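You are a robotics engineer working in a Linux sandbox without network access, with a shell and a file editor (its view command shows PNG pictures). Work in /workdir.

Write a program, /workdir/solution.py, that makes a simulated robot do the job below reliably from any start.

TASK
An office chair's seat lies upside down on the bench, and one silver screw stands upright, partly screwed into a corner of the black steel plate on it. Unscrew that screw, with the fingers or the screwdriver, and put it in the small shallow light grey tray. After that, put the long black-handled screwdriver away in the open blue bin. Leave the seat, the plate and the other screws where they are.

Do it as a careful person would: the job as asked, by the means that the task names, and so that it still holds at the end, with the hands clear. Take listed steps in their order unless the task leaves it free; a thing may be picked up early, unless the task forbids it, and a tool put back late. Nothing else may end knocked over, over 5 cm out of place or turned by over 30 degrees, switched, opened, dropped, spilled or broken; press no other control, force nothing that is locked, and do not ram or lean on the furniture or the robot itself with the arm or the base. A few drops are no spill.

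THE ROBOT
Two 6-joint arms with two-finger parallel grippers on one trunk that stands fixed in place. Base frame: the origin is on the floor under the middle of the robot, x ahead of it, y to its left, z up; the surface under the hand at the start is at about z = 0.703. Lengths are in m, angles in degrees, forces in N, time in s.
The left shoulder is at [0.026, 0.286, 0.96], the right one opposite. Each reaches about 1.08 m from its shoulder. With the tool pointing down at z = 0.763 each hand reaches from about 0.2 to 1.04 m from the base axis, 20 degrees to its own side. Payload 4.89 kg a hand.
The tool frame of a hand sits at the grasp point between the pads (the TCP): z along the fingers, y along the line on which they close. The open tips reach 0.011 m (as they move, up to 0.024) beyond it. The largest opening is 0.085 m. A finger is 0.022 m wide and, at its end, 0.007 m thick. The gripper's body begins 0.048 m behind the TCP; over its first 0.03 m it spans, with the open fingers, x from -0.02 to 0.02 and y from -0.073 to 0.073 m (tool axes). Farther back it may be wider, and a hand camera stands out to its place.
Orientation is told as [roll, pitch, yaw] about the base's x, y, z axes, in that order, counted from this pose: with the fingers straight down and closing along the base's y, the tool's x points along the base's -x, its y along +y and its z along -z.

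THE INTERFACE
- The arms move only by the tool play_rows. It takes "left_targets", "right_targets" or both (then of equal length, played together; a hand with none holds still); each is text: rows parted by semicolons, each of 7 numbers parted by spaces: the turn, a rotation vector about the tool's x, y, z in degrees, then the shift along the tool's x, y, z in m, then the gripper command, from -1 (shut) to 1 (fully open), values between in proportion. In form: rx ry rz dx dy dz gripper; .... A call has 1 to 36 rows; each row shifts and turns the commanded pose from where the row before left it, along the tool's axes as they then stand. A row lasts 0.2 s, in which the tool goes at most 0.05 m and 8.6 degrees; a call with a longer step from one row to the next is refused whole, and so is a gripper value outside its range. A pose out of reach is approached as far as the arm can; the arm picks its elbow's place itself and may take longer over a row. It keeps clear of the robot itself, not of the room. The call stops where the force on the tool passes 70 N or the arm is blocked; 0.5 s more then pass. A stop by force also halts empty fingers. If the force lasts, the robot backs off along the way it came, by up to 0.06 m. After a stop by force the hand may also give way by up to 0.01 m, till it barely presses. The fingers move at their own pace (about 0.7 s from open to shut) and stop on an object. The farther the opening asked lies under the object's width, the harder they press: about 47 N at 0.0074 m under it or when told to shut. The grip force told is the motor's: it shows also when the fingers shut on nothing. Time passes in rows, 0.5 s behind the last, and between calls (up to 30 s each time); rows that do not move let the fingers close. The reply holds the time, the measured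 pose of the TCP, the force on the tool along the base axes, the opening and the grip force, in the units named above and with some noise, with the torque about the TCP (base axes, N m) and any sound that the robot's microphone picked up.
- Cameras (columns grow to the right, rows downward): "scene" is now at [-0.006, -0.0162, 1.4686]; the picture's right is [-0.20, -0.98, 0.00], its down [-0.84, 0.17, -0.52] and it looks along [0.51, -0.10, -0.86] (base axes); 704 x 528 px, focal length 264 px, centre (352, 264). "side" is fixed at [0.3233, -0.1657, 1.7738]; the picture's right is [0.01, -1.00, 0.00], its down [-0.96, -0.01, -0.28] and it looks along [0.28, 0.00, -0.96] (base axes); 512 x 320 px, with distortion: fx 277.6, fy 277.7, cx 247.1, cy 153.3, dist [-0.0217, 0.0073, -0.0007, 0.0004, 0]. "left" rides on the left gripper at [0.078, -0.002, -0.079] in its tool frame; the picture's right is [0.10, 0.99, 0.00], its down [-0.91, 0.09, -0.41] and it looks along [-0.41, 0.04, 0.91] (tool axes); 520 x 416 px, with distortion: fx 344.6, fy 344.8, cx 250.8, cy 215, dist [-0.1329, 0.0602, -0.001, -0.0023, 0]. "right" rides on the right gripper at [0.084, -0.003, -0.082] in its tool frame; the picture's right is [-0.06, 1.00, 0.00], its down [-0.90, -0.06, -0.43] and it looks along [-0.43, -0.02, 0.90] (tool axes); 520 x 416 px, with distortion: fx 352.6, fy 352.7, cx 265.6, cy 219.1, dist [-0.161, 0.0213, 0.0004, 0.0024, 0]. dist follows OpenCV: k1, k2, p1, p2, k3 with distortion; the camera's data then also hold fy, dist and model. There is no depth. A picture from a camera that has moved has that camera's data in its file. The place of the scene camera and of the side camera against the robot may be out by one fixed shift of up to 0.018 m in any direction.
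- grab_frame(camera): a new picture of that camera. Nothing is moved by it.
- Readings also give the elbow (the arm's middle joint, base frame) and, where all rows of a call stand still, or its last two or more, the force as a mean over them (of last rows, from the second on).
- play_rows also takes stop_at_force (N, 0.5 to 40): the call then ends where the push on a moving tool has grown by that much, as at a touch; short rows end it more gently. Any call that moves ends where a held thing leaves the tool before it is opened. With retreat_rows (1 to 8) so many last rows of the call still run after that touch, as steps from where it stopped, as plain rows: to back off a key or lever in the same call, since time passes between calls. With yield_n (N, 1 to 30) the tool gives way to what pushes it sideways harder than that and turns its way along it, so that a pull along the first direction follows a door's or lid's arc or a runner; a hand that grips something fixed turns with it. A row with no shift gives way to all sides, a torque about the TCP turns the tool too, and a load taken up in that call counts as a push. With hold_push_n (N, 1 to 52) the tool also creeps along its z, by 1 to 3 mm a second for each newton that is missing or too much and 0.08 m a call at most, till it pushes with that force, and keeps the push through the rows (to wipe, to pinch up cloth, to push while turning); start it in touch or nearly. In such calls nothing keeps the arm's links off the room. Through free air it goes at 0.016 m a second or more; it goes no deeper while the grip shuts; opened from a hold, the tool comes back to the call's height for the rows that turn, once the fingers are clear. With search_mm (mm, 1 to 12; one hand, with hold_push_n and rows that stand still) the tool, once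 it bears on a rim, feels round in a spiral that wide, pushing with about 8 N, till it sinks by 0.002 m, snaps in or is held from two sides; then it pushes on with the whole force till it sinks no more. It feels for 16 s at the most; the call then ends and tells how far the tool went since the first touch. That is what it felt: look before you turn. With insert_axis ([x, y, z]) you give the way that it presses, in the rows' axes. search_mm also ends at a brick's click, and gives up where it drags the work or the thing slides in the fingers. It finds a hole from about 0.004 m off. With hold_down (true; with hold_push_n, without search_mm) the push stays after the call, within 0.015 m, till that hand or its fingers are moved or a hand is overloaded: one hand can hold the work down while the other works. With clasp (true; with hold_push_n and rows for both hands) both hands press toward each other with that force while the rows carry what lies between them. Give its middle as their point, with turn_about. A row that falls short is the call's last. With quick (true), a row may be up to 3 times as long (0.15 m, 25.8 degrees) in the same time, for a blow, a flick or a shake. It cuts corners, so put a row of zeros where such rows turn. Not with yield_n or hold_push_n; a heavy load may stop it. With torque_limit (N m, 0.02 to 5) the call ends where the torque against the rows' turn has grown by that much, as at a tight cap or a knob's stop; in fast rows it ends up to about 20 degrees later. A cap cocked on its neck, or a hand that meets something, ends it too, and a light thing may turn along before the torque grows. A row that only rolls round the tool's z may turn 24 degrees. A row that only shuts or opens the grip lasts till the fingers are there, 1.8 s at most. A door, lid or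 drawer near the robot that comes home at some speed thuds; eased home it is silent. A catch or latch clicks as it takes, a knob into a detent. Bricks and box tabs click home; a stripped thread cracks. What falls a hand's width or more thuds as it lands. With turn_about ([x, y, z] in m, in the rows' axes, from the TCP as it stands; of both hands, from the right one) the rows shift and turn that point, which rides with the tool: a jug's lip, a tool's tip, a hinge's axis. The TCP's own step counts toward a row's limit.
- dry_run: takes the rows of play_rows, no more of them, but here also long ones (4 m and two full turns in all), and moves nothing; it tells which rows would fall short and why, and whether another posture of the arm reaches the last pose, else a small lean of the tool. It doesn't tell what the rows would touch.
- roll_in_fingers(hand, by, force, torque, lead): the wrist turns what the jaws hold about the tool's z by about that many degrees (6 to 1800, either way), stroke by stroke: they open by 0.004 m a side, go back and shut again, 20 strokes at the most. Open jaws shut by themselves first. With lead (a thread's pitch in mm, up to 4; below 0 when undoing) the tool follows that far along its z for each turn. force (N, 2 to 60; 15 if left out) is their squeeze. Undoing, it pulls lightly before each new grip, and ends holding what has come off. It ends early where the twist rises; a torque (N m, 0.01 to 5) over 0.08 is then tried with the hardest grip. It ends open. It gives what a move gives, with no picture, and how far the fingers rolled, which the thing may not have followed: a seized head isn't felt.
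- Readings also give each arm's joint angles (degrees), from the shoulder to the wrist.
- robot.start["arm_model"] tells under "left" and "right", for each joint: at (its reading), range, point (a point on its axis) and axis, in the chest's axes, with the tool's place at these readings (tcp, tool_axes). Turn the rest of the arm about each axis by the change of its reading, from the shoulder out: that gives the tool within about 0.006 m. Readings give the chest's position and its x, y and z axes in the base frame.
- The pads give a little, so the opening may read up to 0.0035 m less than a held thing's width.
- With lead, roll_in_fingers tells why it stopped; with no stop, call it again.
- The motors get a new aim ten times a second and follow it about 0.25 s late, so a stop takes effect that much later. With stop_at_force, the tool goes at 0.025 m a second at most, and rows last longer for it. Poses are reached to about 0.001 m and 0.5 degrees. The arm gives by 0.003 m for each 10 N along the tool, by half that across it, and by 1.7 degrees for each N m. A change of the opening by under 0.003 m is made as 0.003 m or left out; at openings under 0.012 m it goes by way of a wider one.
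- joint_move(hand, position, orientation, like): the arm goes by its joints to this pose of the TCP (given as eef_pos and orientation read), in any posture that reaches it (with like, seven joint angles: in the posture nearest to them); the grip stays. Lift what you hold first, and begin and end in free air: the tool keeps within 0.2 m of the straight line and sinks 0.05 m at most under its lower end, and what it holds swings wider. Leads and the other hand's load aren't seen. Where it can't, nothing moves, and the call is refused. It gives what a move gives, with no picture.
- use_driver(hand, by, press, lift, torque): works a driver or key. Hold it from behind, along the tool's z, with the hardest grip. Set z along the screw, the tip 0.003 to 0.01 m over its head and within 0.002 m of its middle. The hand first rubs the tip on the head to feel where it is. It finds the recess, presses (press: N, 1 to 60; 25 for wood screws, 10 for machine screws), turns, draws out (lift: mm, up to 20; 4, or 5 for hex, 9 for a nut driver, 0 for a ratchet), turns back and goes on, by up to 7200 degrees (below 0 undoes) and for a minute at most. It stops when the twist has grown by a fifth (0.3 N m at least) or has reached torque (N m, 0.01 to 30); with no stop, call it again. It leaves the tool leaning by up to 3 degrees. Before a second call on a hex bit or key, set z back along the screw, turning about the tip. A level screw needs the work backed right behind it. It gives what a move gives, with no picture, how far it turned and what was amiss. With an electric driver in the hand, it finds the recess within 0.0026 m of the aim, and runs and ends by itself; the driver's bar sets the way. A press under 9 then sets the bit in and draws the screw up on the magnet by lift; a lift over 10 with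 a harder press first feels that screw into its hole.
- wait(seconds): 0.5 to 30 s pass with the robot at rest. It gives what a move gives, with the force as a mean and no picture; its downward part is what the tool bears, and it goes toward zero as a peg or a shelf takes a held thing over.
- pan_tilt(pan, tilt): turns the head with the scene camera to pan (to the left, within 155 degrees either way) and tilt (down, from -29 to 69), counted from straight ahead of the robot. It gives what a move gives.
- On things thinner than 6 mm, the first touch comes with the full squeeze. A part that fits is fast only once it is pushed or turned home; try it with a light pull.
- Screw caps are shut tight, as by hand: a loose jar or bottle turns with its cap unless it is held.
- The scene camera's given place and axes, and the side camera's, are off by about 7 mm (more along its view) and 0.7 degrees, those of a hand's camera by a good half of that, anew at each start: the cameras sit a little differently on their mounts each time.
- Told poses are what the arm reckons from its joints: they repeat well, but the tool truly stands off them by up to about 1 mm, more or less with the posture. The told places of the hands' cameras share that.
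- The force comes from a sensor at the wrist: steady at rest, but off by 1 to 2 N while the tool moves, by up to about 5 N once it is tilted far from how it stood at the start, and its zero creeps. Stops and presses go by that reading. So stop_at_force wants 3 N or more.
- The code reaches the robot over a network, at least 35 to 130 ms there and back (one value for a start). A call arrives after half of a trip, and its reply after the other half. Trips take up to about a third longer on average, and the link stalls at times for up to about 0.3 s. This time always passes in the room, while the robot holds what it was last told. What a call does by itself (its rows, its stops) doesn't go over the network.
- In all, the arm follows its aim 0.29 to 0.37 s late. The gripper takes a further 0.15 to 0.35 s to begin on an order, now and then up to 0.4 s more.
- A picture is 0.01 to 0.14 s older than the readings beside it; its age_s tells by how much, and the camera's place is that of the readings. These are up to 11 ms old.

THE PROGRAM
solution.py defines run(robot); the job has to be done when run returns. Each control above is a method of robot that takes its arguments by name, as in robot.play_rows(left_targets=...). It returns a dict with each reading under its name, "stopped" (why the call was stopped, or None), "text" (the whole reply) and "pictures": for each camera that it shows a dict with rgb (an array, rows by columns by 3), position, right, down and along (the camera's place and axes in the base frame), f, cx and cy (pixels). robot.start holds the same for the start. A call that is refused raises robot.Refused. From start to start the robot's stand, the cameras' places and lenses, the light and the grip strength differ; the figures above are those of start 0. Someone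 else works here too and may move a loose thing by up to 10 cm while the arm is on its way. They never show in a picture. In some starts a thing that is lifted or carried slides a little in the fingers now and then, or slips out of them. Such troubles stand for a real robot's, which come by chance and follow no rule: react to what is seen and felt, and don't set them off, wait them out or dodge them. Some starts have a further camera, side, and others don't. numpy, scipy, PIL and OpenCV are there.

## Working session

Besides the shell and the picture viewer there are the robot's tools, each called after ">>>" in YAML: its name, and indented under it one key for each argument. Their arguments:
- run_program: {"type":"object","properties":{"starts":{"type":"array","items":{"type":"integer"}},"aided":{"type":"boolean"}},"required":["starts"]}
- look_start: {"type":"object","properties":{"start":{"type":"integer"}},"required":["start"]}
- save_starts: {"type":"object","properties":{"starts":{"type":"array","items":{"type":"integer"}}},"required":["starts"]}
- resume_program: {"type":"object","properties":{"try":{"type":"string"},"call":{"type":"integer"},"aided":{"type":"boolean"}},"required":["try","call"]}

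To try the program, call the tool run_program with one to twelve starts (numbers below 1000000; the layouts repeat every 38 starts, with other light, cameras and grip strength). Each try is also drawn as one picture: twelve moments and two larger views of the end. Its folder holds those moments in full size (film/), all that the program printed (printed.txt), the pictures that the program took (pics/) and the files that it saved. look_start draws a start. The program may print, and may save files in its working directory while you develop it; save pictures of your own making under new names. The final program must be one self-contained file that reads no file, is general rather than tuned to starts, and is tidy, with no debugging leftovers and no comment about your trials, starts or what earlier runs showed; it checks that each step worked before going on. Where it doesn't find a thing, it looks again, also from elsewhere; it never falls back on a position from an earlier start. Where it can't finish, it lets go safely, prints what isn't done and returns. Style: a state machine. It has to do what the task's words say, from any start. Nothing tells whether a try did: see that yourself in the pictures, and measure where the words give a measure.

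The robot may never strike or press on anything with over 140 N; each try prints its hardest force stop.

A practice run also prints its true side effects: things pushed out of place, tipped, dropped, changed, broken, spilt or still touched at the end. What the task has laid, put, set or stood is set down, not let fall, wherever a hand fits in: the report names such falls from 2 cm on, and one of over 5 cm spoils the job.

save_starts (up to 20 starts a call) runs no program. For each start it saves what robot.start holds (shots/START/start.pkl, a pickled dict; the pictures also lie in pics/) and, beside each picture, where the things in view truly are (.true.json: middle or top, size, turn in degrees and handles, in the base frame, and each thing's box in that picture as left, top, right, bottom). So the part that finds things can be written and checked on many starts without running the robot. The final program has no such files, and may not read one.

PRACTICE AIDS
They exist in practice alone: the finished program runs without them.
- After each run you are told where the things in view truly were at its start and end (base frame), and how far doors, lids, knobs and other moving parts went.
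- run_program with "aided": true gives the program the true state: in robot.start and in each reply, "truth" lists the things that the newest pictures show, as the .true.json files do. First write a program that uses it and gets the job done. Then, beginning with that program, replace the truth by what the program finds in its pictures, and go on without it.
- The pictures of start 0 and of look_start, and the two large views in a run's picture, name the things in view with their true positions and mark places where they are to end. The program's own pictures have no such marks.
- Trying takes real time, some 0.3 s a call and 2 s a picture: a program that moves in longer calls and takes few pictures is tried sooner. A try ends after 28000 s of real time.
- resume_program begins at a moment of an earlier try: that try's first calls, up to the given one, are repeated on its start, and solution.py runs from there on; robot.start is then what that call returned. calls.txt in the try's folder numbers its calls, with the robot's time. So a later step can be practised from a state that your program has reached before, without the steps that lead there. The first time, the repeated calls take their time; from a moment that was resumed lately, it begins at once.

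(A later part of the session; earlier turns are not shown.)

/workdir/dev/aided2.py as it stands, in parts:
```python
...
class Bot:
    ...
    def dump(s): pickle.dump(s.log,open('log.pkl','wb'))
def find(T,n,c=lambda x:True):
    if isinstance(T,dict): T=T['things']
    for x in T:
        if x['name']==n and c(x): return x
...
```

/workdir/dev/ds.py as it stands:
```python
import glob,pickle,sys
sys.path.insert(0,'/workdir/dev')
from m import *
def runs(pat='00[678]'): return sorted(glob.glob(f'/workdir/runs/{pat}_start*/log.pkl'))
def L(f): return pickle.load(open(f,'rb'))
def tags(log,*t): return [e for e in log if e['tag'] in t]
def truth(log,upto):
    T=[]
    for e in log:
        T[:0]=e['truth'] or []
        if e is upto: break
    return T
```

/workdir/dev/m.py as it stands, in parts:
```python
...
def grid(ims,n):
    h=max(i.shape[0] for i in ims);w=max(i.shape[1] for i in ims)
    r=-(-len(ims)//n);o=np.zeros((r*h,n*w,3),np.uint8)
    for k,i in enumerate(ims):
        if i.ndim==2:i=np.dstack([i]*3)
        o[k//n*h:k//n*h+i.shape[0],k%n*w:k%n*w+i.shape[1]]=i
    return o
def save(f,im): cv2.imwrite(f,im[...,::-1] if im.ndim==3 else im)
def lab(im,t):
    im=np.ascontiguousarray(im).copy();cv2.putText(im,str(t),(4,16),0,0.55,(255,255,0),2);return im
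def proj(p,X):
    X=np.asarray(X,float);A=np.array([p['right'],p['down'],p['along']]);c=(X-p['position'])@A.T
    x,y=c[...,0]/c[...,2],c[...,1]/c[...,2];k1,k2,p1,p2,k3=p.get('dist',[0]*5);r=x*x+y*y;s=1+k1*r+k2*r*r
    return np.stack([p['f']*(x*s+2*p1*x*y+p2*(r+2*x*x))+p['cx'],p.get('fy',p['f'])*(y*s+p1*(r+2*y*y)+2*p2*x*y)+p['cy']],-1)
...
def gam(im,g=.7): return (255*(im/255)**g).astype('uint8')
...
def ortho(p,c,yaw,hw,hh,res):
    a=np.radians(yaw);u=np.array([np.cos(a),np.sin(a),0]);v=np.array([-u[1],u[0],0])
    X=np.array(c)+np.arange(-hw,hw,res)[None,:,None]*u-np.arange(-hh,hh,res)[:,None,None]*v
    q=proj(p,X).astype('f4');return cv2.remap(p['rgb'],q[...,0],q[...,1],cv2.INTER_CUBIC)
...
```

View /workdir/v/a.png

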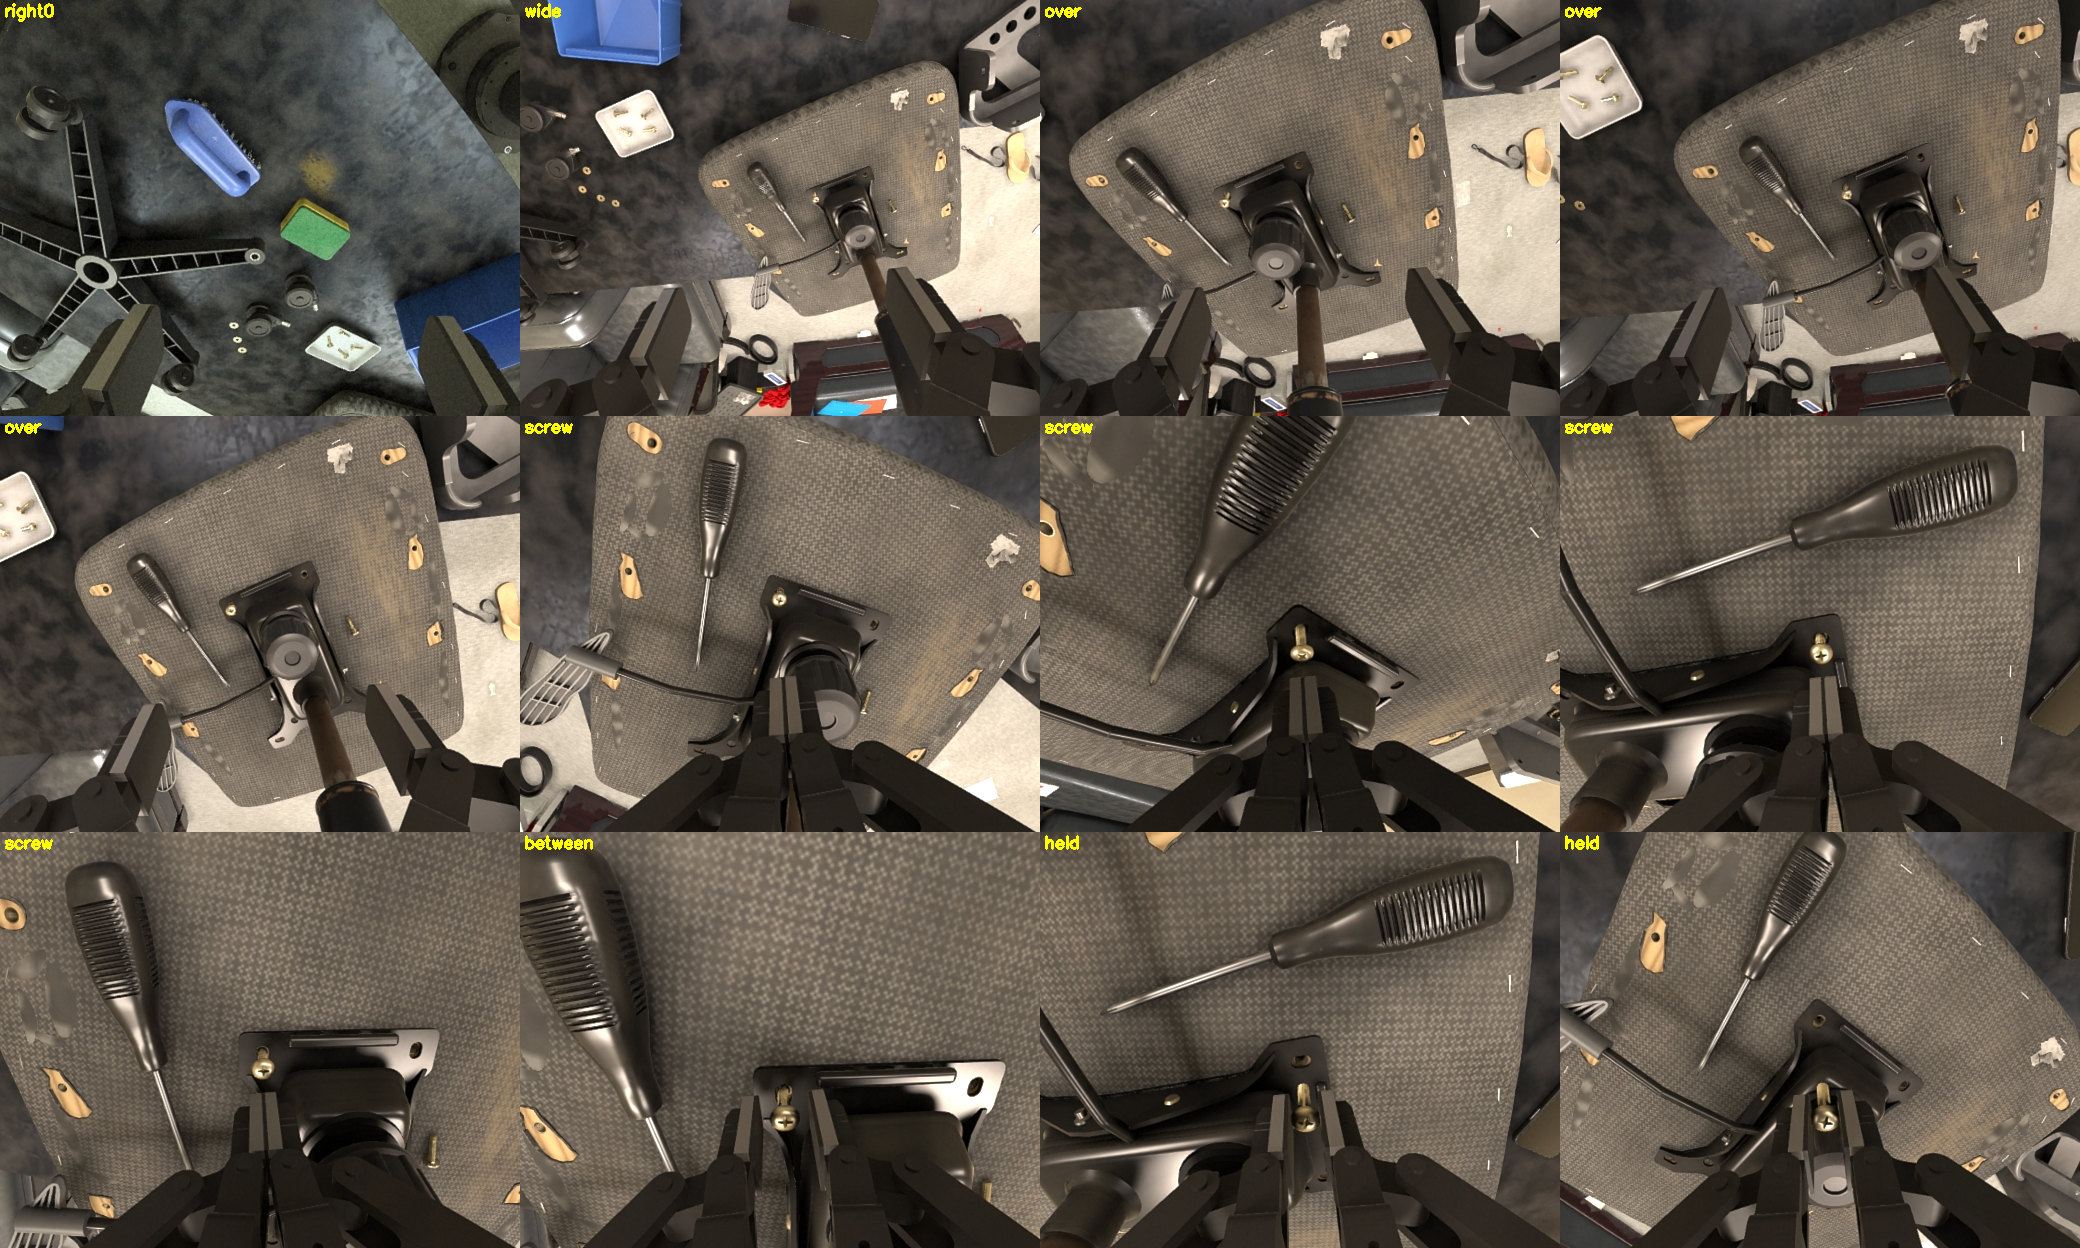

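View /workdir/v/b.png

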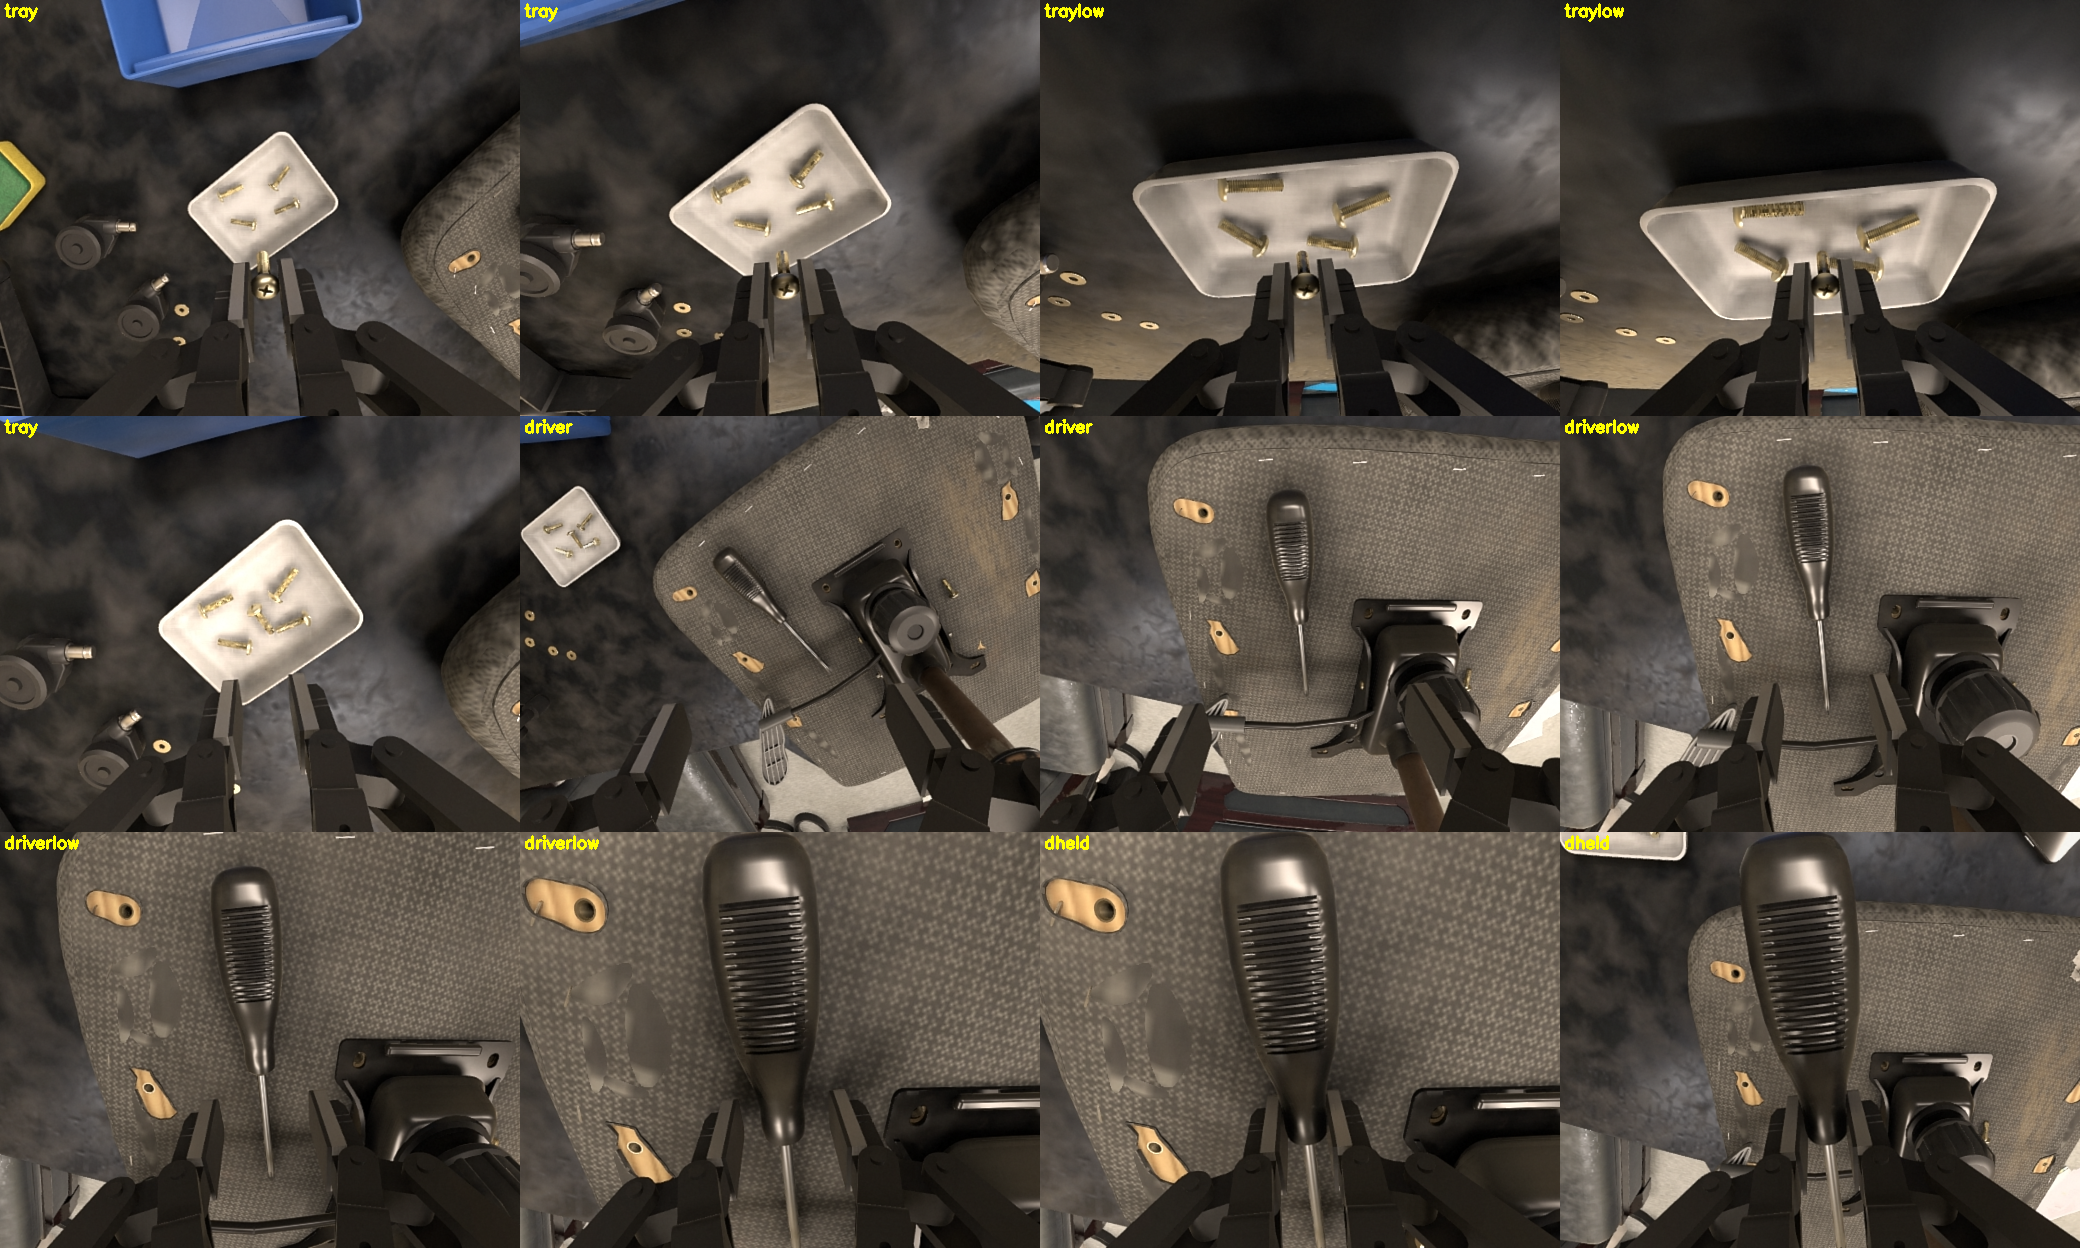

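View /workdir/v/c.png

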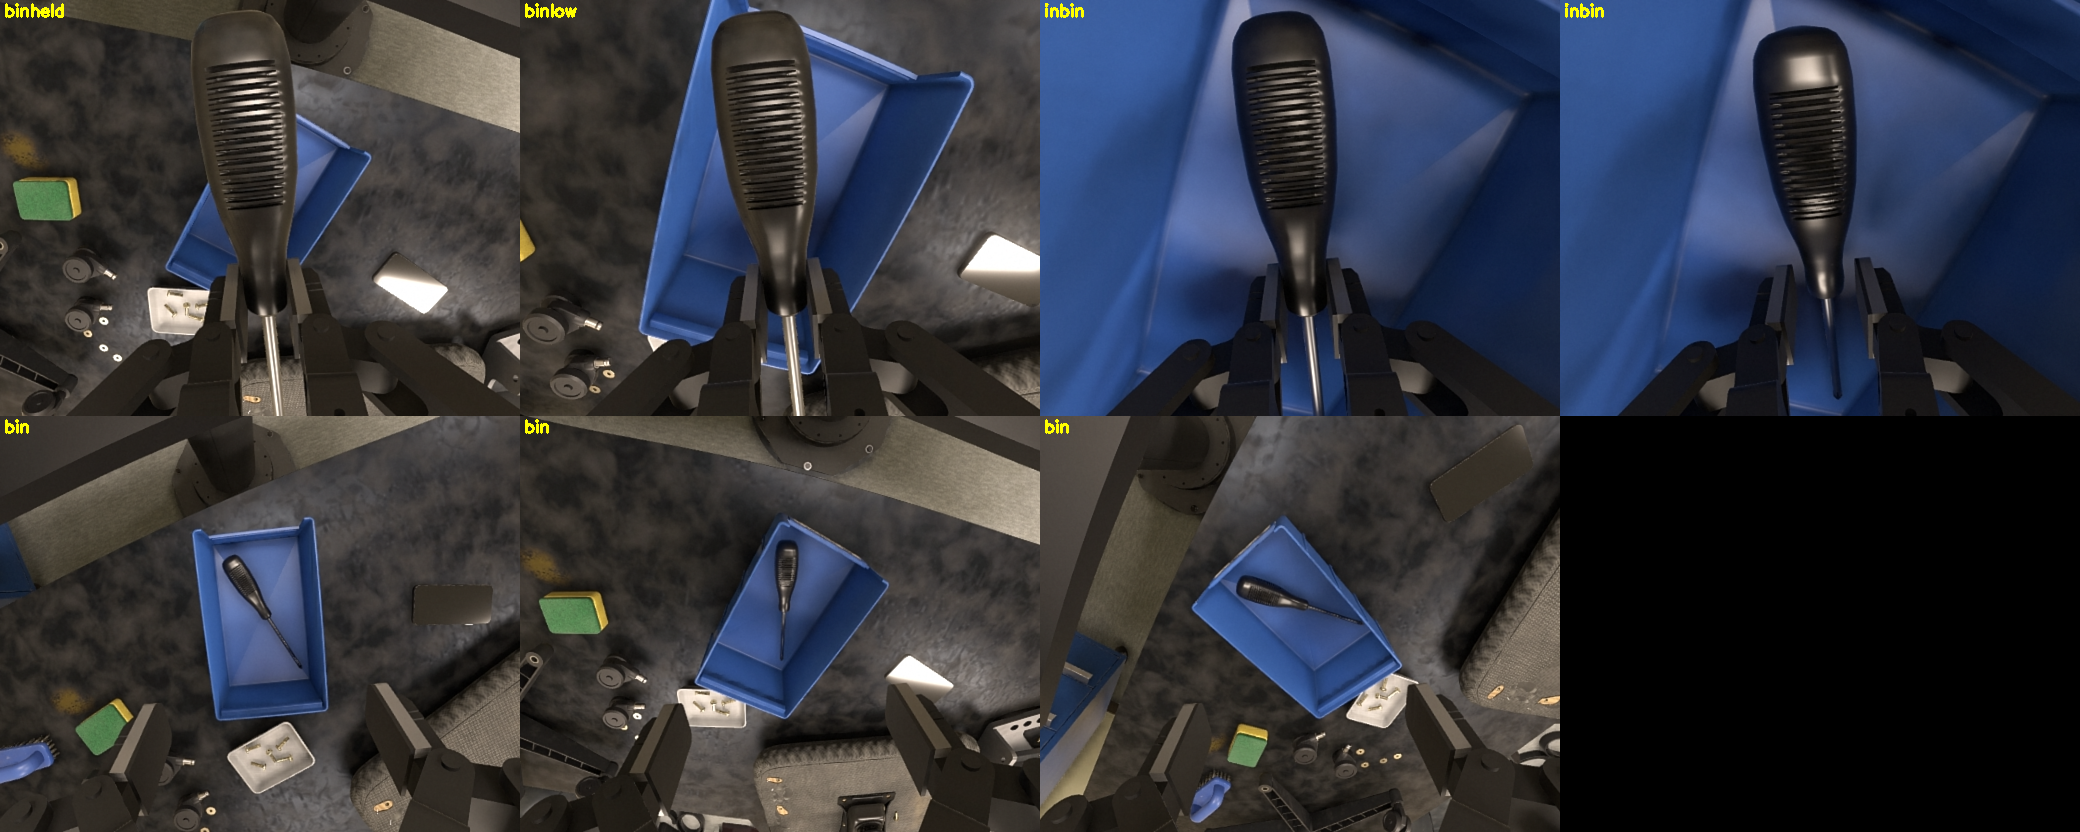

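```bash
cd /workdir/dev && python -c "
from ds import *
ims=[]
for f in runs():
    log=L(f);T=truth(log,tags(log,'screw')[0]);sc=find(T,'machine screw',lambda x:x['tilt']<10)
    top=np.array([*sc['centre'][:2],sc['foot_top_z'][1]]);row=[]
    for e in tags(log,'wide','over','screw','between','held')[:11]:
        p=e['pic'];uv=proj(p,top-[0,0,.003]);d=(top-p['position'])@p['along'];s=p['f']*.05/d/120
        M=np.array([[s,0,uv[0]-60*s],[0,s,uv[1]-60*s]]);row.append(cv2.warpAffine(p['rgb'],M,(120,120),flags=cv2.INTER_CUBIC|cv2.WARP_INVERSE_MAP))
    row=row[:9];row+=[row[0]*0]*(9-len(row));row[0]=lab(row[0],f.split('start')[1].split('/')[0]);ims+=row
print(len(ims))
save('../v/a.png',grid(ims,18))
"
```

```text
Traceback (most recent call last):
  File "<string>", line 5, in <module>
    log=L(f);T=truth(log,tags(log,'screw')[0]);sc=find(T,'machine screw',lambda x:x['tilt']<10)
                         ~~~~~~~~~~~~~~~~~^^^
IndexError: list index out of range
```

View /workdir/v/a.png

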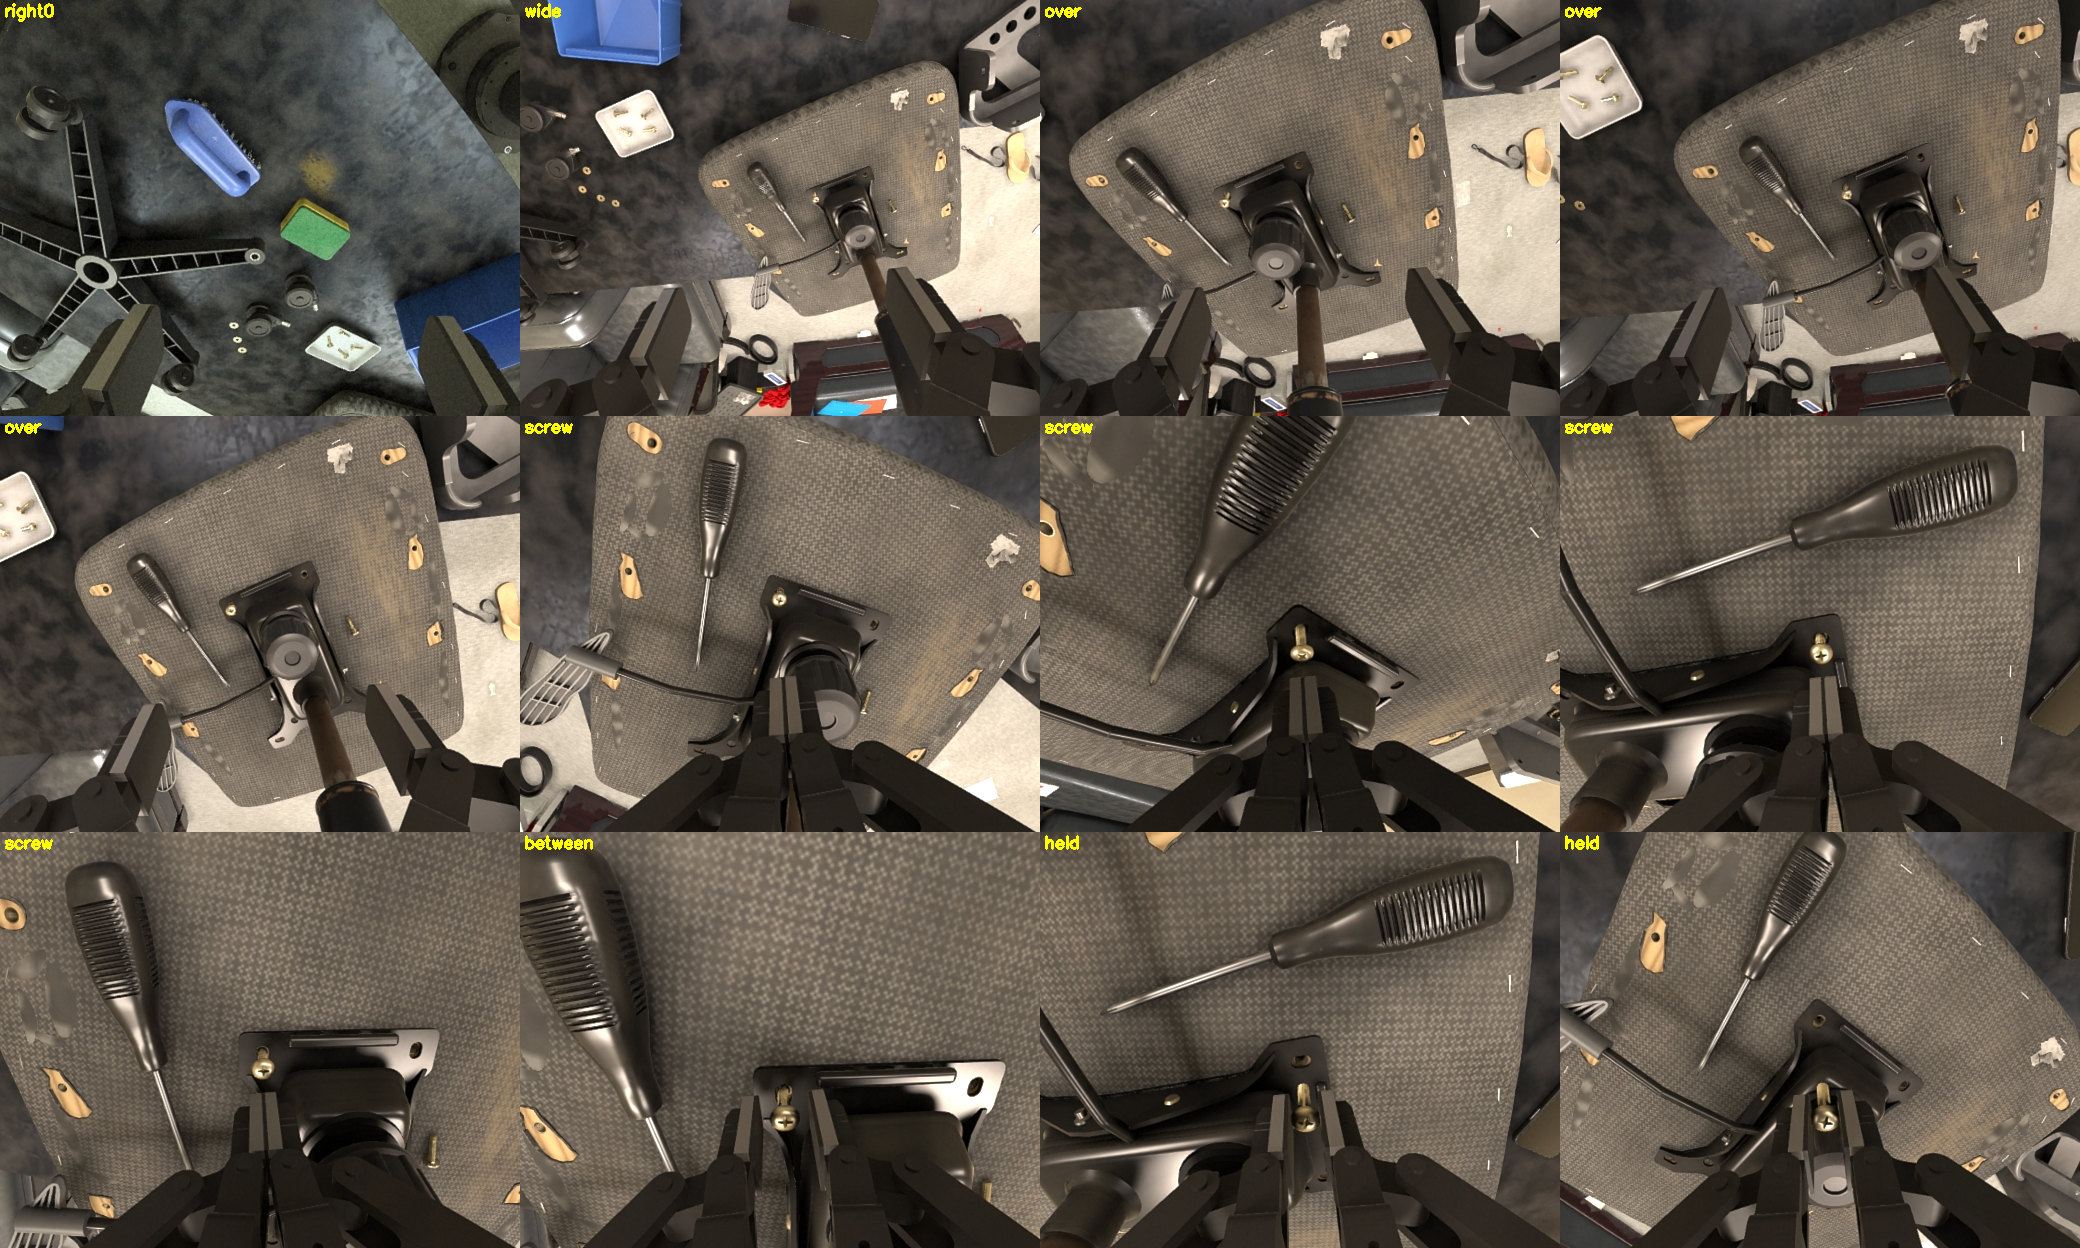

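```bash
cd /workdir/dev && sed -i "s#def runs(pat='00\[678\]'): return .*#def runs(pat='00[678]'): return [f for f in sorted(glob.glob(f'/workdir/runs/{pat}_start*/log.pkl')) if '007_start85' not in f]#" ds.py && python -c "
from ds import *
ims=[]
for f in runs():
    log=L(f);T=truth(log,tags(log,'screw')[0]);sc=find(T,'machine screw',lambda x:x['tilt']<10)
    top=np.array([*sc['centre'][:2],sc['foot_top_z'][1]]);row=[]
    for e in tags(log,'wide','over','screw','between','held')[:11]:
        p=e['pic'];uv=proj(p,top-[0,0,.003]);d=(top-p['position'])@p['along'];s=p['f']*.05/d/120
        M=np.array([[s,0,uv[0]-60*s],[0,s,uv[1]-60*s]]);row.append(cv2.warpAffine(p['rgb'],M,(120,120),flags=cv2.INTER_CUBIC|cv2.WARP_INVERSE_MAP))
    row=row[:9];row+=[row[0]*0]*(9-len(row));row[0]=lab(row[0],f.split('start')[1].split('/')[0]);ims+=row
print(len(ims))
save('../v/a.png',grid(ims,18))
"
```

```text
144
```

View /workdir/v/a.png

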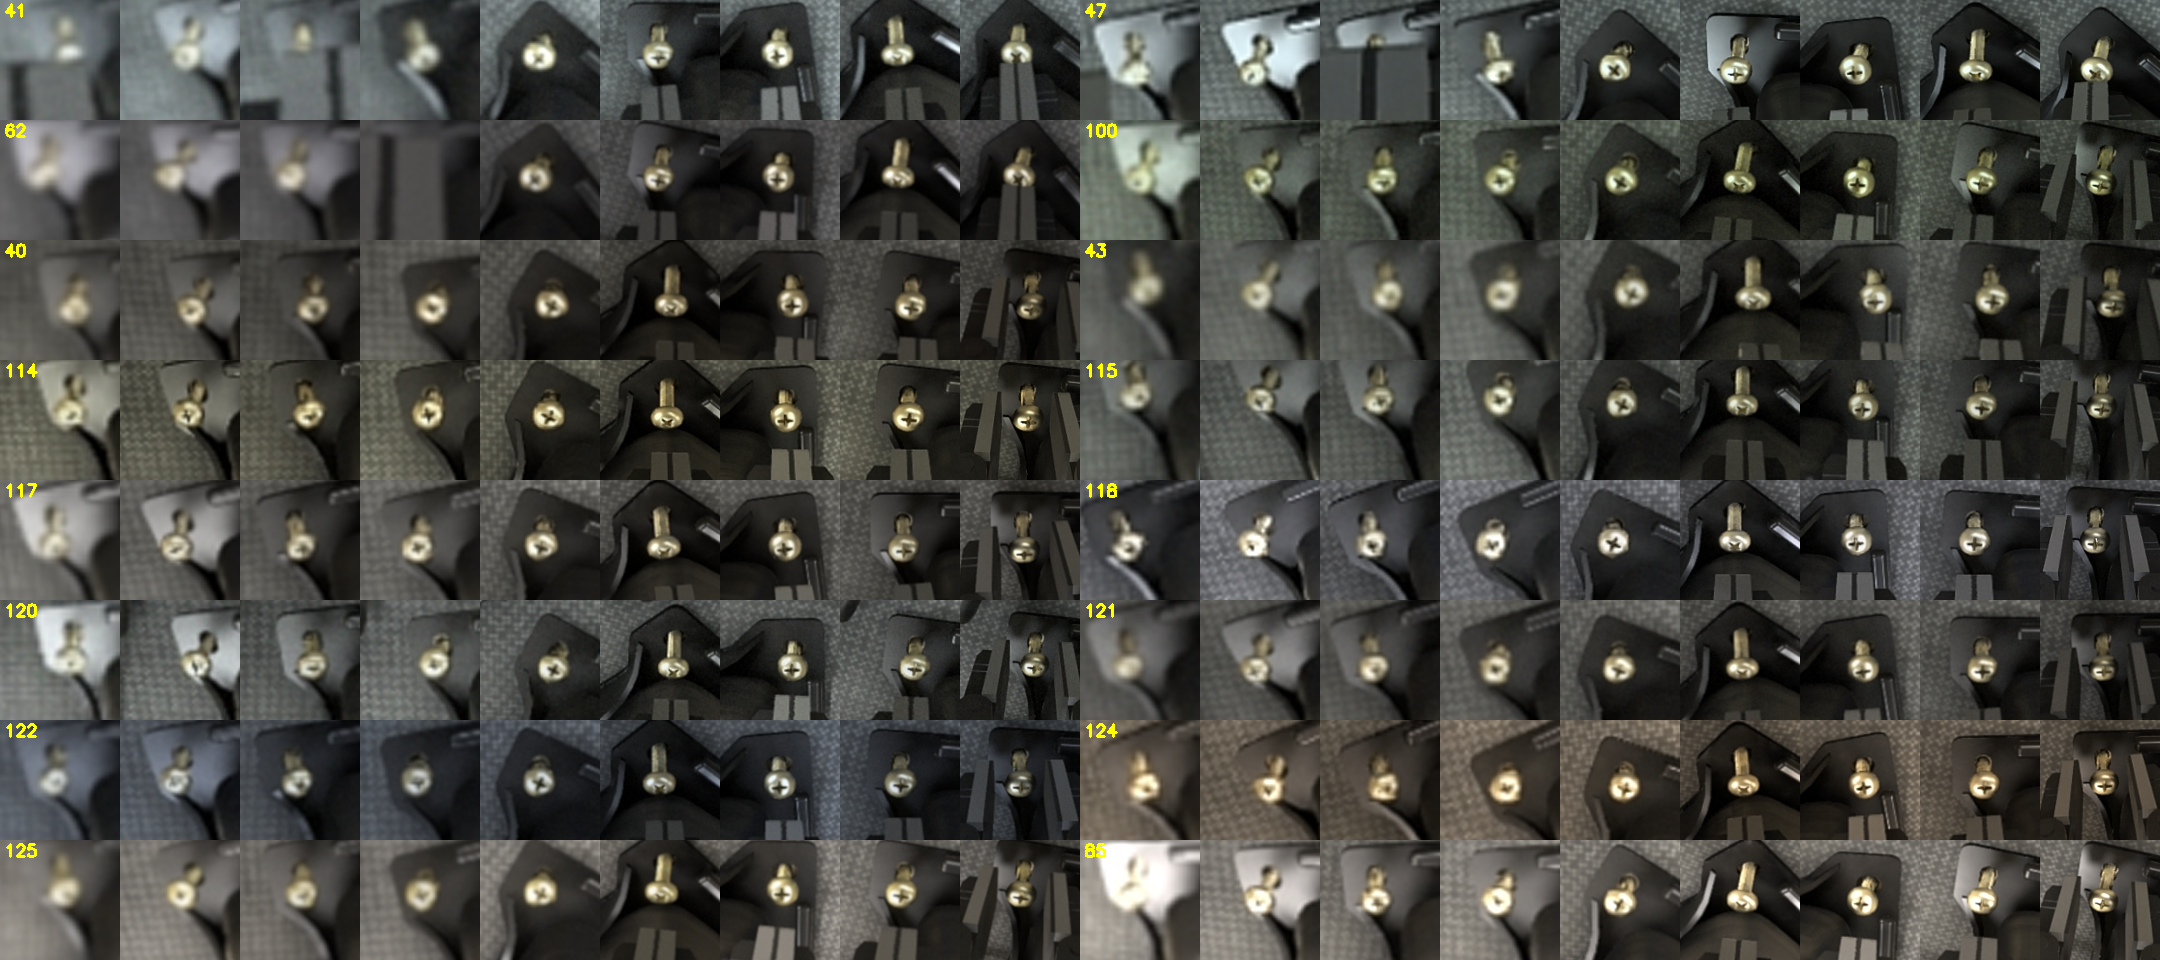

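```bash
cd /workdir/dev && python -c "
from ds import *
for s in range(0,38,3):
    import json
    T=json.load(open(glob.glob(f'/workdir/shots/{s}/pics/*scene.true.json')[0]));T=T['things'] if isinstance(T,dict) else T
    print(s,[(x['name'][:8],x['size']) for x in T if any(k in x['name'] for k in('driver','tray','bin','seat'))])
print(sorted(set(x['name'] for x in T)))
log=L(runs()[5]);e=log[3];print(e['read'],{k:v for k,v in e['pic'].items() if k!='rgb'})
"
cat > ba.py <<'EOF'
from ds import *
import time,itertools
from scipy.spatial.transform import Rotation as Rot
from scipy.optimize import least_squares
def feats(p):
    g=cv2.cvtColor(p['rgb'],cv2.COLOR_RGB2GRAY);g=(255*np.sqrt(g/255)).astype('u1')
    m=np.ones_like(g);m[int(g.shape[0]*.62):]=0
    k,d=cv2.SIFT_create(1500,contrastThreshold=.015).detectAndCompute(g,m)
    K=np.array([[p['f'],0,p['cx']],[0,p['fy'],p['cy']],[0,0,1]])
    n=cv2.undistortPoints(np.array([x.pt for x in k]).reshape(-1,1,2),K,np.array(p['dist'])).reshape(-1,2)
    r=np.c_[n,np.ones(len(n))];return r/np.linalg.norm(r,axis=1,keepdims=True),d
def cams(P,m):
    A=np.array([[p['right'],p['down'],p['along']] for p in P]);O=np.array([p['position'] for p in P])
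    return O+m[:3]@A,Rot.from_rotvec(m[3:]).as_matrix()@A
def cross(o1,d1,o2,d2):
    n=np.cross(d1,d2);s=np.linalg.norm(n,axis=1);n/=s[:,None];b=o2-o1
    t1=(np.cross(b,d2)*n).sum(1)/s;t2=(np.cross(b,d1)*n).sum(1)/s
    return (b*n).sum(1),t1,t2,s
def ba(P):
    F=[feats(p) for p in P];M=[]
    for i,j in itertools.combinations(range(len(P)),2):
        for a,b in cv2.BFMatcher().knnMatch(F[i][1],F[j][1],2):
            if a.distance<.7*b.distance: M.append((i,j,F[i][0][a.queryIdx],F[j][0][a.trainIdx]))
    I,J,U,V=map(np.array,zip(*M))
    def geo(m):
        O,A=cams(P,m);d1=np.einsum('ni,nij->nj',U,A[I]);g,t1,t2,s=cross(O[I],d1,O[J],np.einsum('ni,nij->nj',V,A[J]));return g,t1,t2,s,O[I]+d1*t1[:,None]
    g,t1,t2,s,X=geo(np.zeros(6));ok=(abs(g)<.012)&(t1>.1)&(t2>.1)&(X[:,2]>.6)&(s>.08)
    I,J,U,V=I[ok],J[ok],U[ok],V[ok]
    cnt=np.bincount(I*50+J)[I*50+J];w=np.minimum(1,np.sqrt(15/cnt))
    o=least_squares(lambda m:np.r_[w*np.arctan(geo(m)[0]/.001)*2,m[:3]/.004,m[3:]/.007],np.zeros(6),x_scale=.003)
    g,t1,t2,s,X=geo(o.x)
    return o.x,len(g),np.median(abs(g)),X[(abs(g)<.001)&(s>.2)],np.sqrt(np.diag(np.linalg.inv(o.jac.T@o.jac)))
if __name__=='__main__':
  out={}
  for f in runs('00[78]'):
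    log=L(f);print(f)
    for tg in(('wide','over','screw'),('wide','over','screw','tray','driver','bin')):
        t=time.time();m,n,e,X,sd=ba([e['pic'] for e in tags(log,*tg)])
        b=find(truth(log,log[2]),'blue parts bin')['foot_top_z'][0];z=X[:,2]-b
        print('  ',(m[:3]*1e3).round(1),np.degrees(m[3:]).round(2),n,'%.2f'%(e*1e3),(sd*1e3).round(1),'bench %d %.4f seat %d %.4f'%((abs(z)<.02).sum(),np.median(z[abs(z)<.02]),(abs(z-.07)<.015).sum(),np.median(z[abs(z-.07)<.015])),'%.1fs'%(time.time()-t))
    out[f]=m
  pickle.dump(out,open('mounts.pkl','wb'))
EOF
python ba.py
```

```text
0 [('long cro', [0.034, 0.034, 0.217]), ('blue par', [0.156, 0.232, 0.118])]
3 [('long cro', [0.034, 0.034, 0.217]), ('blue par', [0.158, 0.229, 0.131])]
6 [('long cro', [0.034, 0.034, 0.217]), ('blue par', [0.148, 0.228, 0.132]), ('screw tr', [0.13, 0.1, 0.022])]
9 [('long cro', [0.034, 0.034, 0.217]), ('blue par', [0.142, 0.247, 0.129]), ('screw tr', [0.13, 0.1, 0.022])]
12 [('long cro', [0.034, 0.034, 0.217]), ('blue par', [0.151, 0.219, 0.133])]
15 [('long cro', [0.034, 0.034, 0.217]), ('blue par', [0.156, 0.25, 0.13]), ('screw tr', [0.13, 0.1, 0.022])]
18 [('long cro', [0.034, 0.034, 0.217]), ('blue par', [0.154, 0.231, 0.122]), ('screw tr', [0.13, 0.1, 0.022])]
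/workdir/runs/007_start100/log.pkl
   [0.7 0.7 3.5] [-0.07  0.07  0.12] 797 0.21 [0.1 0.2 0.5 0.5 0.4 0.8] bench 0 nan seat 466 0.0758 0.5s
   [0.7 0.5 2.9] [-0.07  0.06  0.05] 1441 0.22 [0.1 0.2 0.3 0.4 0.3 0.4] bench 22 0.0010 seat 683 0.0755 1.0s
/workdir/runs/007_start40/log.pkl
   [-4.9 -0.9  0.1] [-0.18  0.29 -0.37] 1671 0.16 [0.1 0.2 0.3 0.4 0.4 0.7] bench 1 0.0147 seat 1421 0.0755 0.5s
   [-5.2 -0.5  1.5] [-0.19  0.24 -0.41] 3277 0.25 [0.1 0.1 0.2 0.3 0.2 0.3] bench 71 0.0002 seat 2219 0.0758 1.1s
/workdir/runs/007_start43/log.pkl
   [-6.1 -0.3  8.6] [ 0.37 -0.45 -0.14] 1280 0.21 [0.1 0.2 0.4 0.4 0.4 0.6] bench 13 0.0011 seat 1021 0.0751 0.6s
   [-6.3 -0.3  8.8] [ 0.39 -0.48 -0.12] 2513 0.26 [0.1 0.1 0.2 0.2 0.2 0.3] bench 131 0.0005 seat 1482 0.0750 1.2s
/workdir/runs/008_start114/log.pkl
   [-2.1  1.6  1.2] [ 0.25  0.19 -0.05] 1265 0.14 [0.1 0.2 0.4 0.6 0.4 0.8] bench 3 0.0003 seat 1023 0.0747 0.6s
   [-2.3  1.8  1.6] [ 0.23  0.14 -0.02] 2676 0.16 [0.1 0.2 0.2 0.3 0.3 0.3] bench 62 0.0005 seat 1657 0.0748 1.1s
/workdir/runs/008_start115/log.pkl
   [-1.2  3.8 -2.2] [ 0.65 -0.21  0.06] 1037 0.20 [0.1 0.2 0.4 0.4 0.4 0.7] bench 0 nan seat 802 0.0740 0.6s
   [-1.3  3.7 -2.1] [ 0.65 -0.24  0.09] 1918 0.21 [0.1 0.2 0.2 0.3 0.3 0.4] bench 44 -0.0006 seat 1134 0.0740 1.2s
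/workdir/runs/008_start117/log.pkl
   [-3.1 -3.4  4. ] [ 0.17 -0.45 -0.08] 1661 0.14 [0.1 0.2 0.4 0.4 0.4 0.8] bench 4 0.0005 seat 1267 0.0749 0.6s
   [-3.1 -3.3  3.1] [ 0.16 -0.44 -0.08] 3133 0.17 [0.1 0.2 0.2 0.2 0.2 0.3] bench 89 0.0008 seat 1882 0.0749 1.1s
/workdir/runs/008_start118/log.pkl
   [ 1.5 -0.4 -2.8] [-0.23 -0.14  0.08] 1405 0.18 [0.1 0.2 0.4 0.5 0.4 0.5] bench 11 -0.0006 seat 1209 0.0745 0.6s
   [ 1.3 -0.2 -2. ] [-0.26 -0.19  0.07] 2995 0.18 [0.1 0.1 0.2 0.2 0.2 0.3] bench 110 -0.0009 seat 1903 0.0745 1.1s
/workdir/runs/008_start120/log.pkl
   [-5.5 -3.7 -7.8] [ 0.33 -0.13  0.25] 930 0.18 [0.1 0.2 0.5 0.5 0.4 0.8] bench 2 0.0001 seat 735 0.0761 0.5s
   [-5.3 -3.9 -8.3] [ 0.33 -0.1   0.27] 1986 0.22 [0.1 0.2 0.2 0.3 0.3 0.3] bench 86 0.0020 seat 1152 0.0760 1.1s
/workdir/runs/008_start121/log.pkl
   [-3.2 -4.4 -2.1] [ 0.19 -0.74 -0.49] 1507 0.18 [0.1 0.2 0.3 0.4 0.4 0.7] bench 1 0.0100 seat 1256 0.0752 0.6s
   [-3.2 -4.5 -2.4] [ 0.19 -0.73 -0.38] 2752 0.19 [0.1 0.2 0.2 0.3 0.3 0.4] bench 30 0.0006 seat 1905 0.0752 1.2s
/workdir/runs/008_start122/log.pkl
   [-0.4 -1.3  2.4] [ 0.03 -0.36  0.34] 1474 0.16 [0.1 0.2 0.4 0.4 0.4 0.8] bench 4 -0.0007 seat 1230 0.0741 0.6s
   [-0.4 -1.4  2.3] [ 0.02 -0.36  0.27] 2901 0.22 [0.1 0.1 0.2 0.3 0.3 0.3] bench 73 -0.0013 seat 1871 0.0742 1.1s
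/workdir/runs/008_start124/log.pkl
   [-1.1 -2.1 -6.9] [-0.06  0.23 -0.35] 1668 0.15 [0.1 0.2 0.4 0.4 0.4 0.7] bench 16 0.0012 seat 1384 0.0754 0.6s
   [-1.2 -1.9 -6.4] [-0.1  0.2 -0.4] 3399 0.15 [0.1 0.1 0.2 0.2 0.2 0.2] bench 94 0.0000 seat 2364 0.0753 1.2s
/workdir/runs/008_start125/log.pkl
   [-0.7  3.1  1.3] [ 0.04  0.17 -0.22] 2438 0.12 [0.1 0.2 0.3 0.4 0.4 0.5] bench 6 -0.0011 seat 2164 0.0741 0.6s
   [-0.6  3.   0.5] [ 0.04  0.2  -0.26] 4959 0.17 [0.1 0.1 0.2 0.2 0.2 0.3] bench 79 -0.0006 seat 3653 0.0742 1.1s
/workdir/runs/008_start85/log.pkl
   [-2.7 -1.3 -4. ] [ 0.12 -0.58  0.11] 1520 0.11 [0.1 0.2 0.4 0.4 0.4 0.7] bench 6 -0.0034 seat 985 0.0738 0.6s
   [-2.7 -1.4 -3.8] [ 0.14 -0.55  0.13] 3017 0.12 [0.1 0.2 0.3 0.3 0.2 0.3] bench 77 -0.0005 seat 1525 0.0738 1.1sTraceback (most recent call last):
  File "<string>", line 5, in <module>
    T=json.load(open(glob.glob(f'/workdir/shots/{s}/pics/*scene.true.json')[0]));T=T['things'] if isinstance(T,dict) else T
                     ~~~~~~~~~~~~~~~~~~~~~~~~~~~~~~~~~~~~~~~~~~~~~~~~~~~~~~^^^
IndexError: list index out of range
numpy/_core/fromnumeric.py:3860: RuntimeWarning: Mean of empty slice.
  return _methods._mean(a, axis=axis, dtype=dtype,
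numpy/_core/_methods.py:144: RuntimeWarning: invalid value encountered in scalar divide
  ret = ret.dtype.type(ret / rcount)
```

```bash
cd /workdir/dev && cat >> ds.py <<'EOF'
from scipy.spatial.transform import Rotation as _R
def fix(p,m):
    A=np.array([p['right'],p['down'],p['along']]);q=dict(p);q['position']=np.array(p['position'])+m[:3]@A
    q['right'],q['down'],q['along']=_R.from_rotvec(m[3:]).as_matrix()@A;return q
def name(f): return f.split('start')[1].split('/')[0]
EOF
python -c "
from ds import *
MM=pickle.load(open('mounts.pkl','rb'));ims=[]
for f in runs('00[78]')[:12]:
    log=L(f);T=truth(log,tags(log,'screw')[0]);sc=find(T,'machine screw',lambda x:x['tilt']<10)
    top=np.array([*sc['centre'][:2],sc['foot_top_z'][1]])
    O=np.array([ortho(fix(e['pic'],MM[f]),top-[0,0,.003],-90,.25,.2,.001) for e in tags(log,'wide','over','screw')[:5]])
    ims+=[lab(gam(np.sort(O,0)[1]),name(f))]
save('../v/a.png',grid(ims,4))
"
```

```text
(no output)
```

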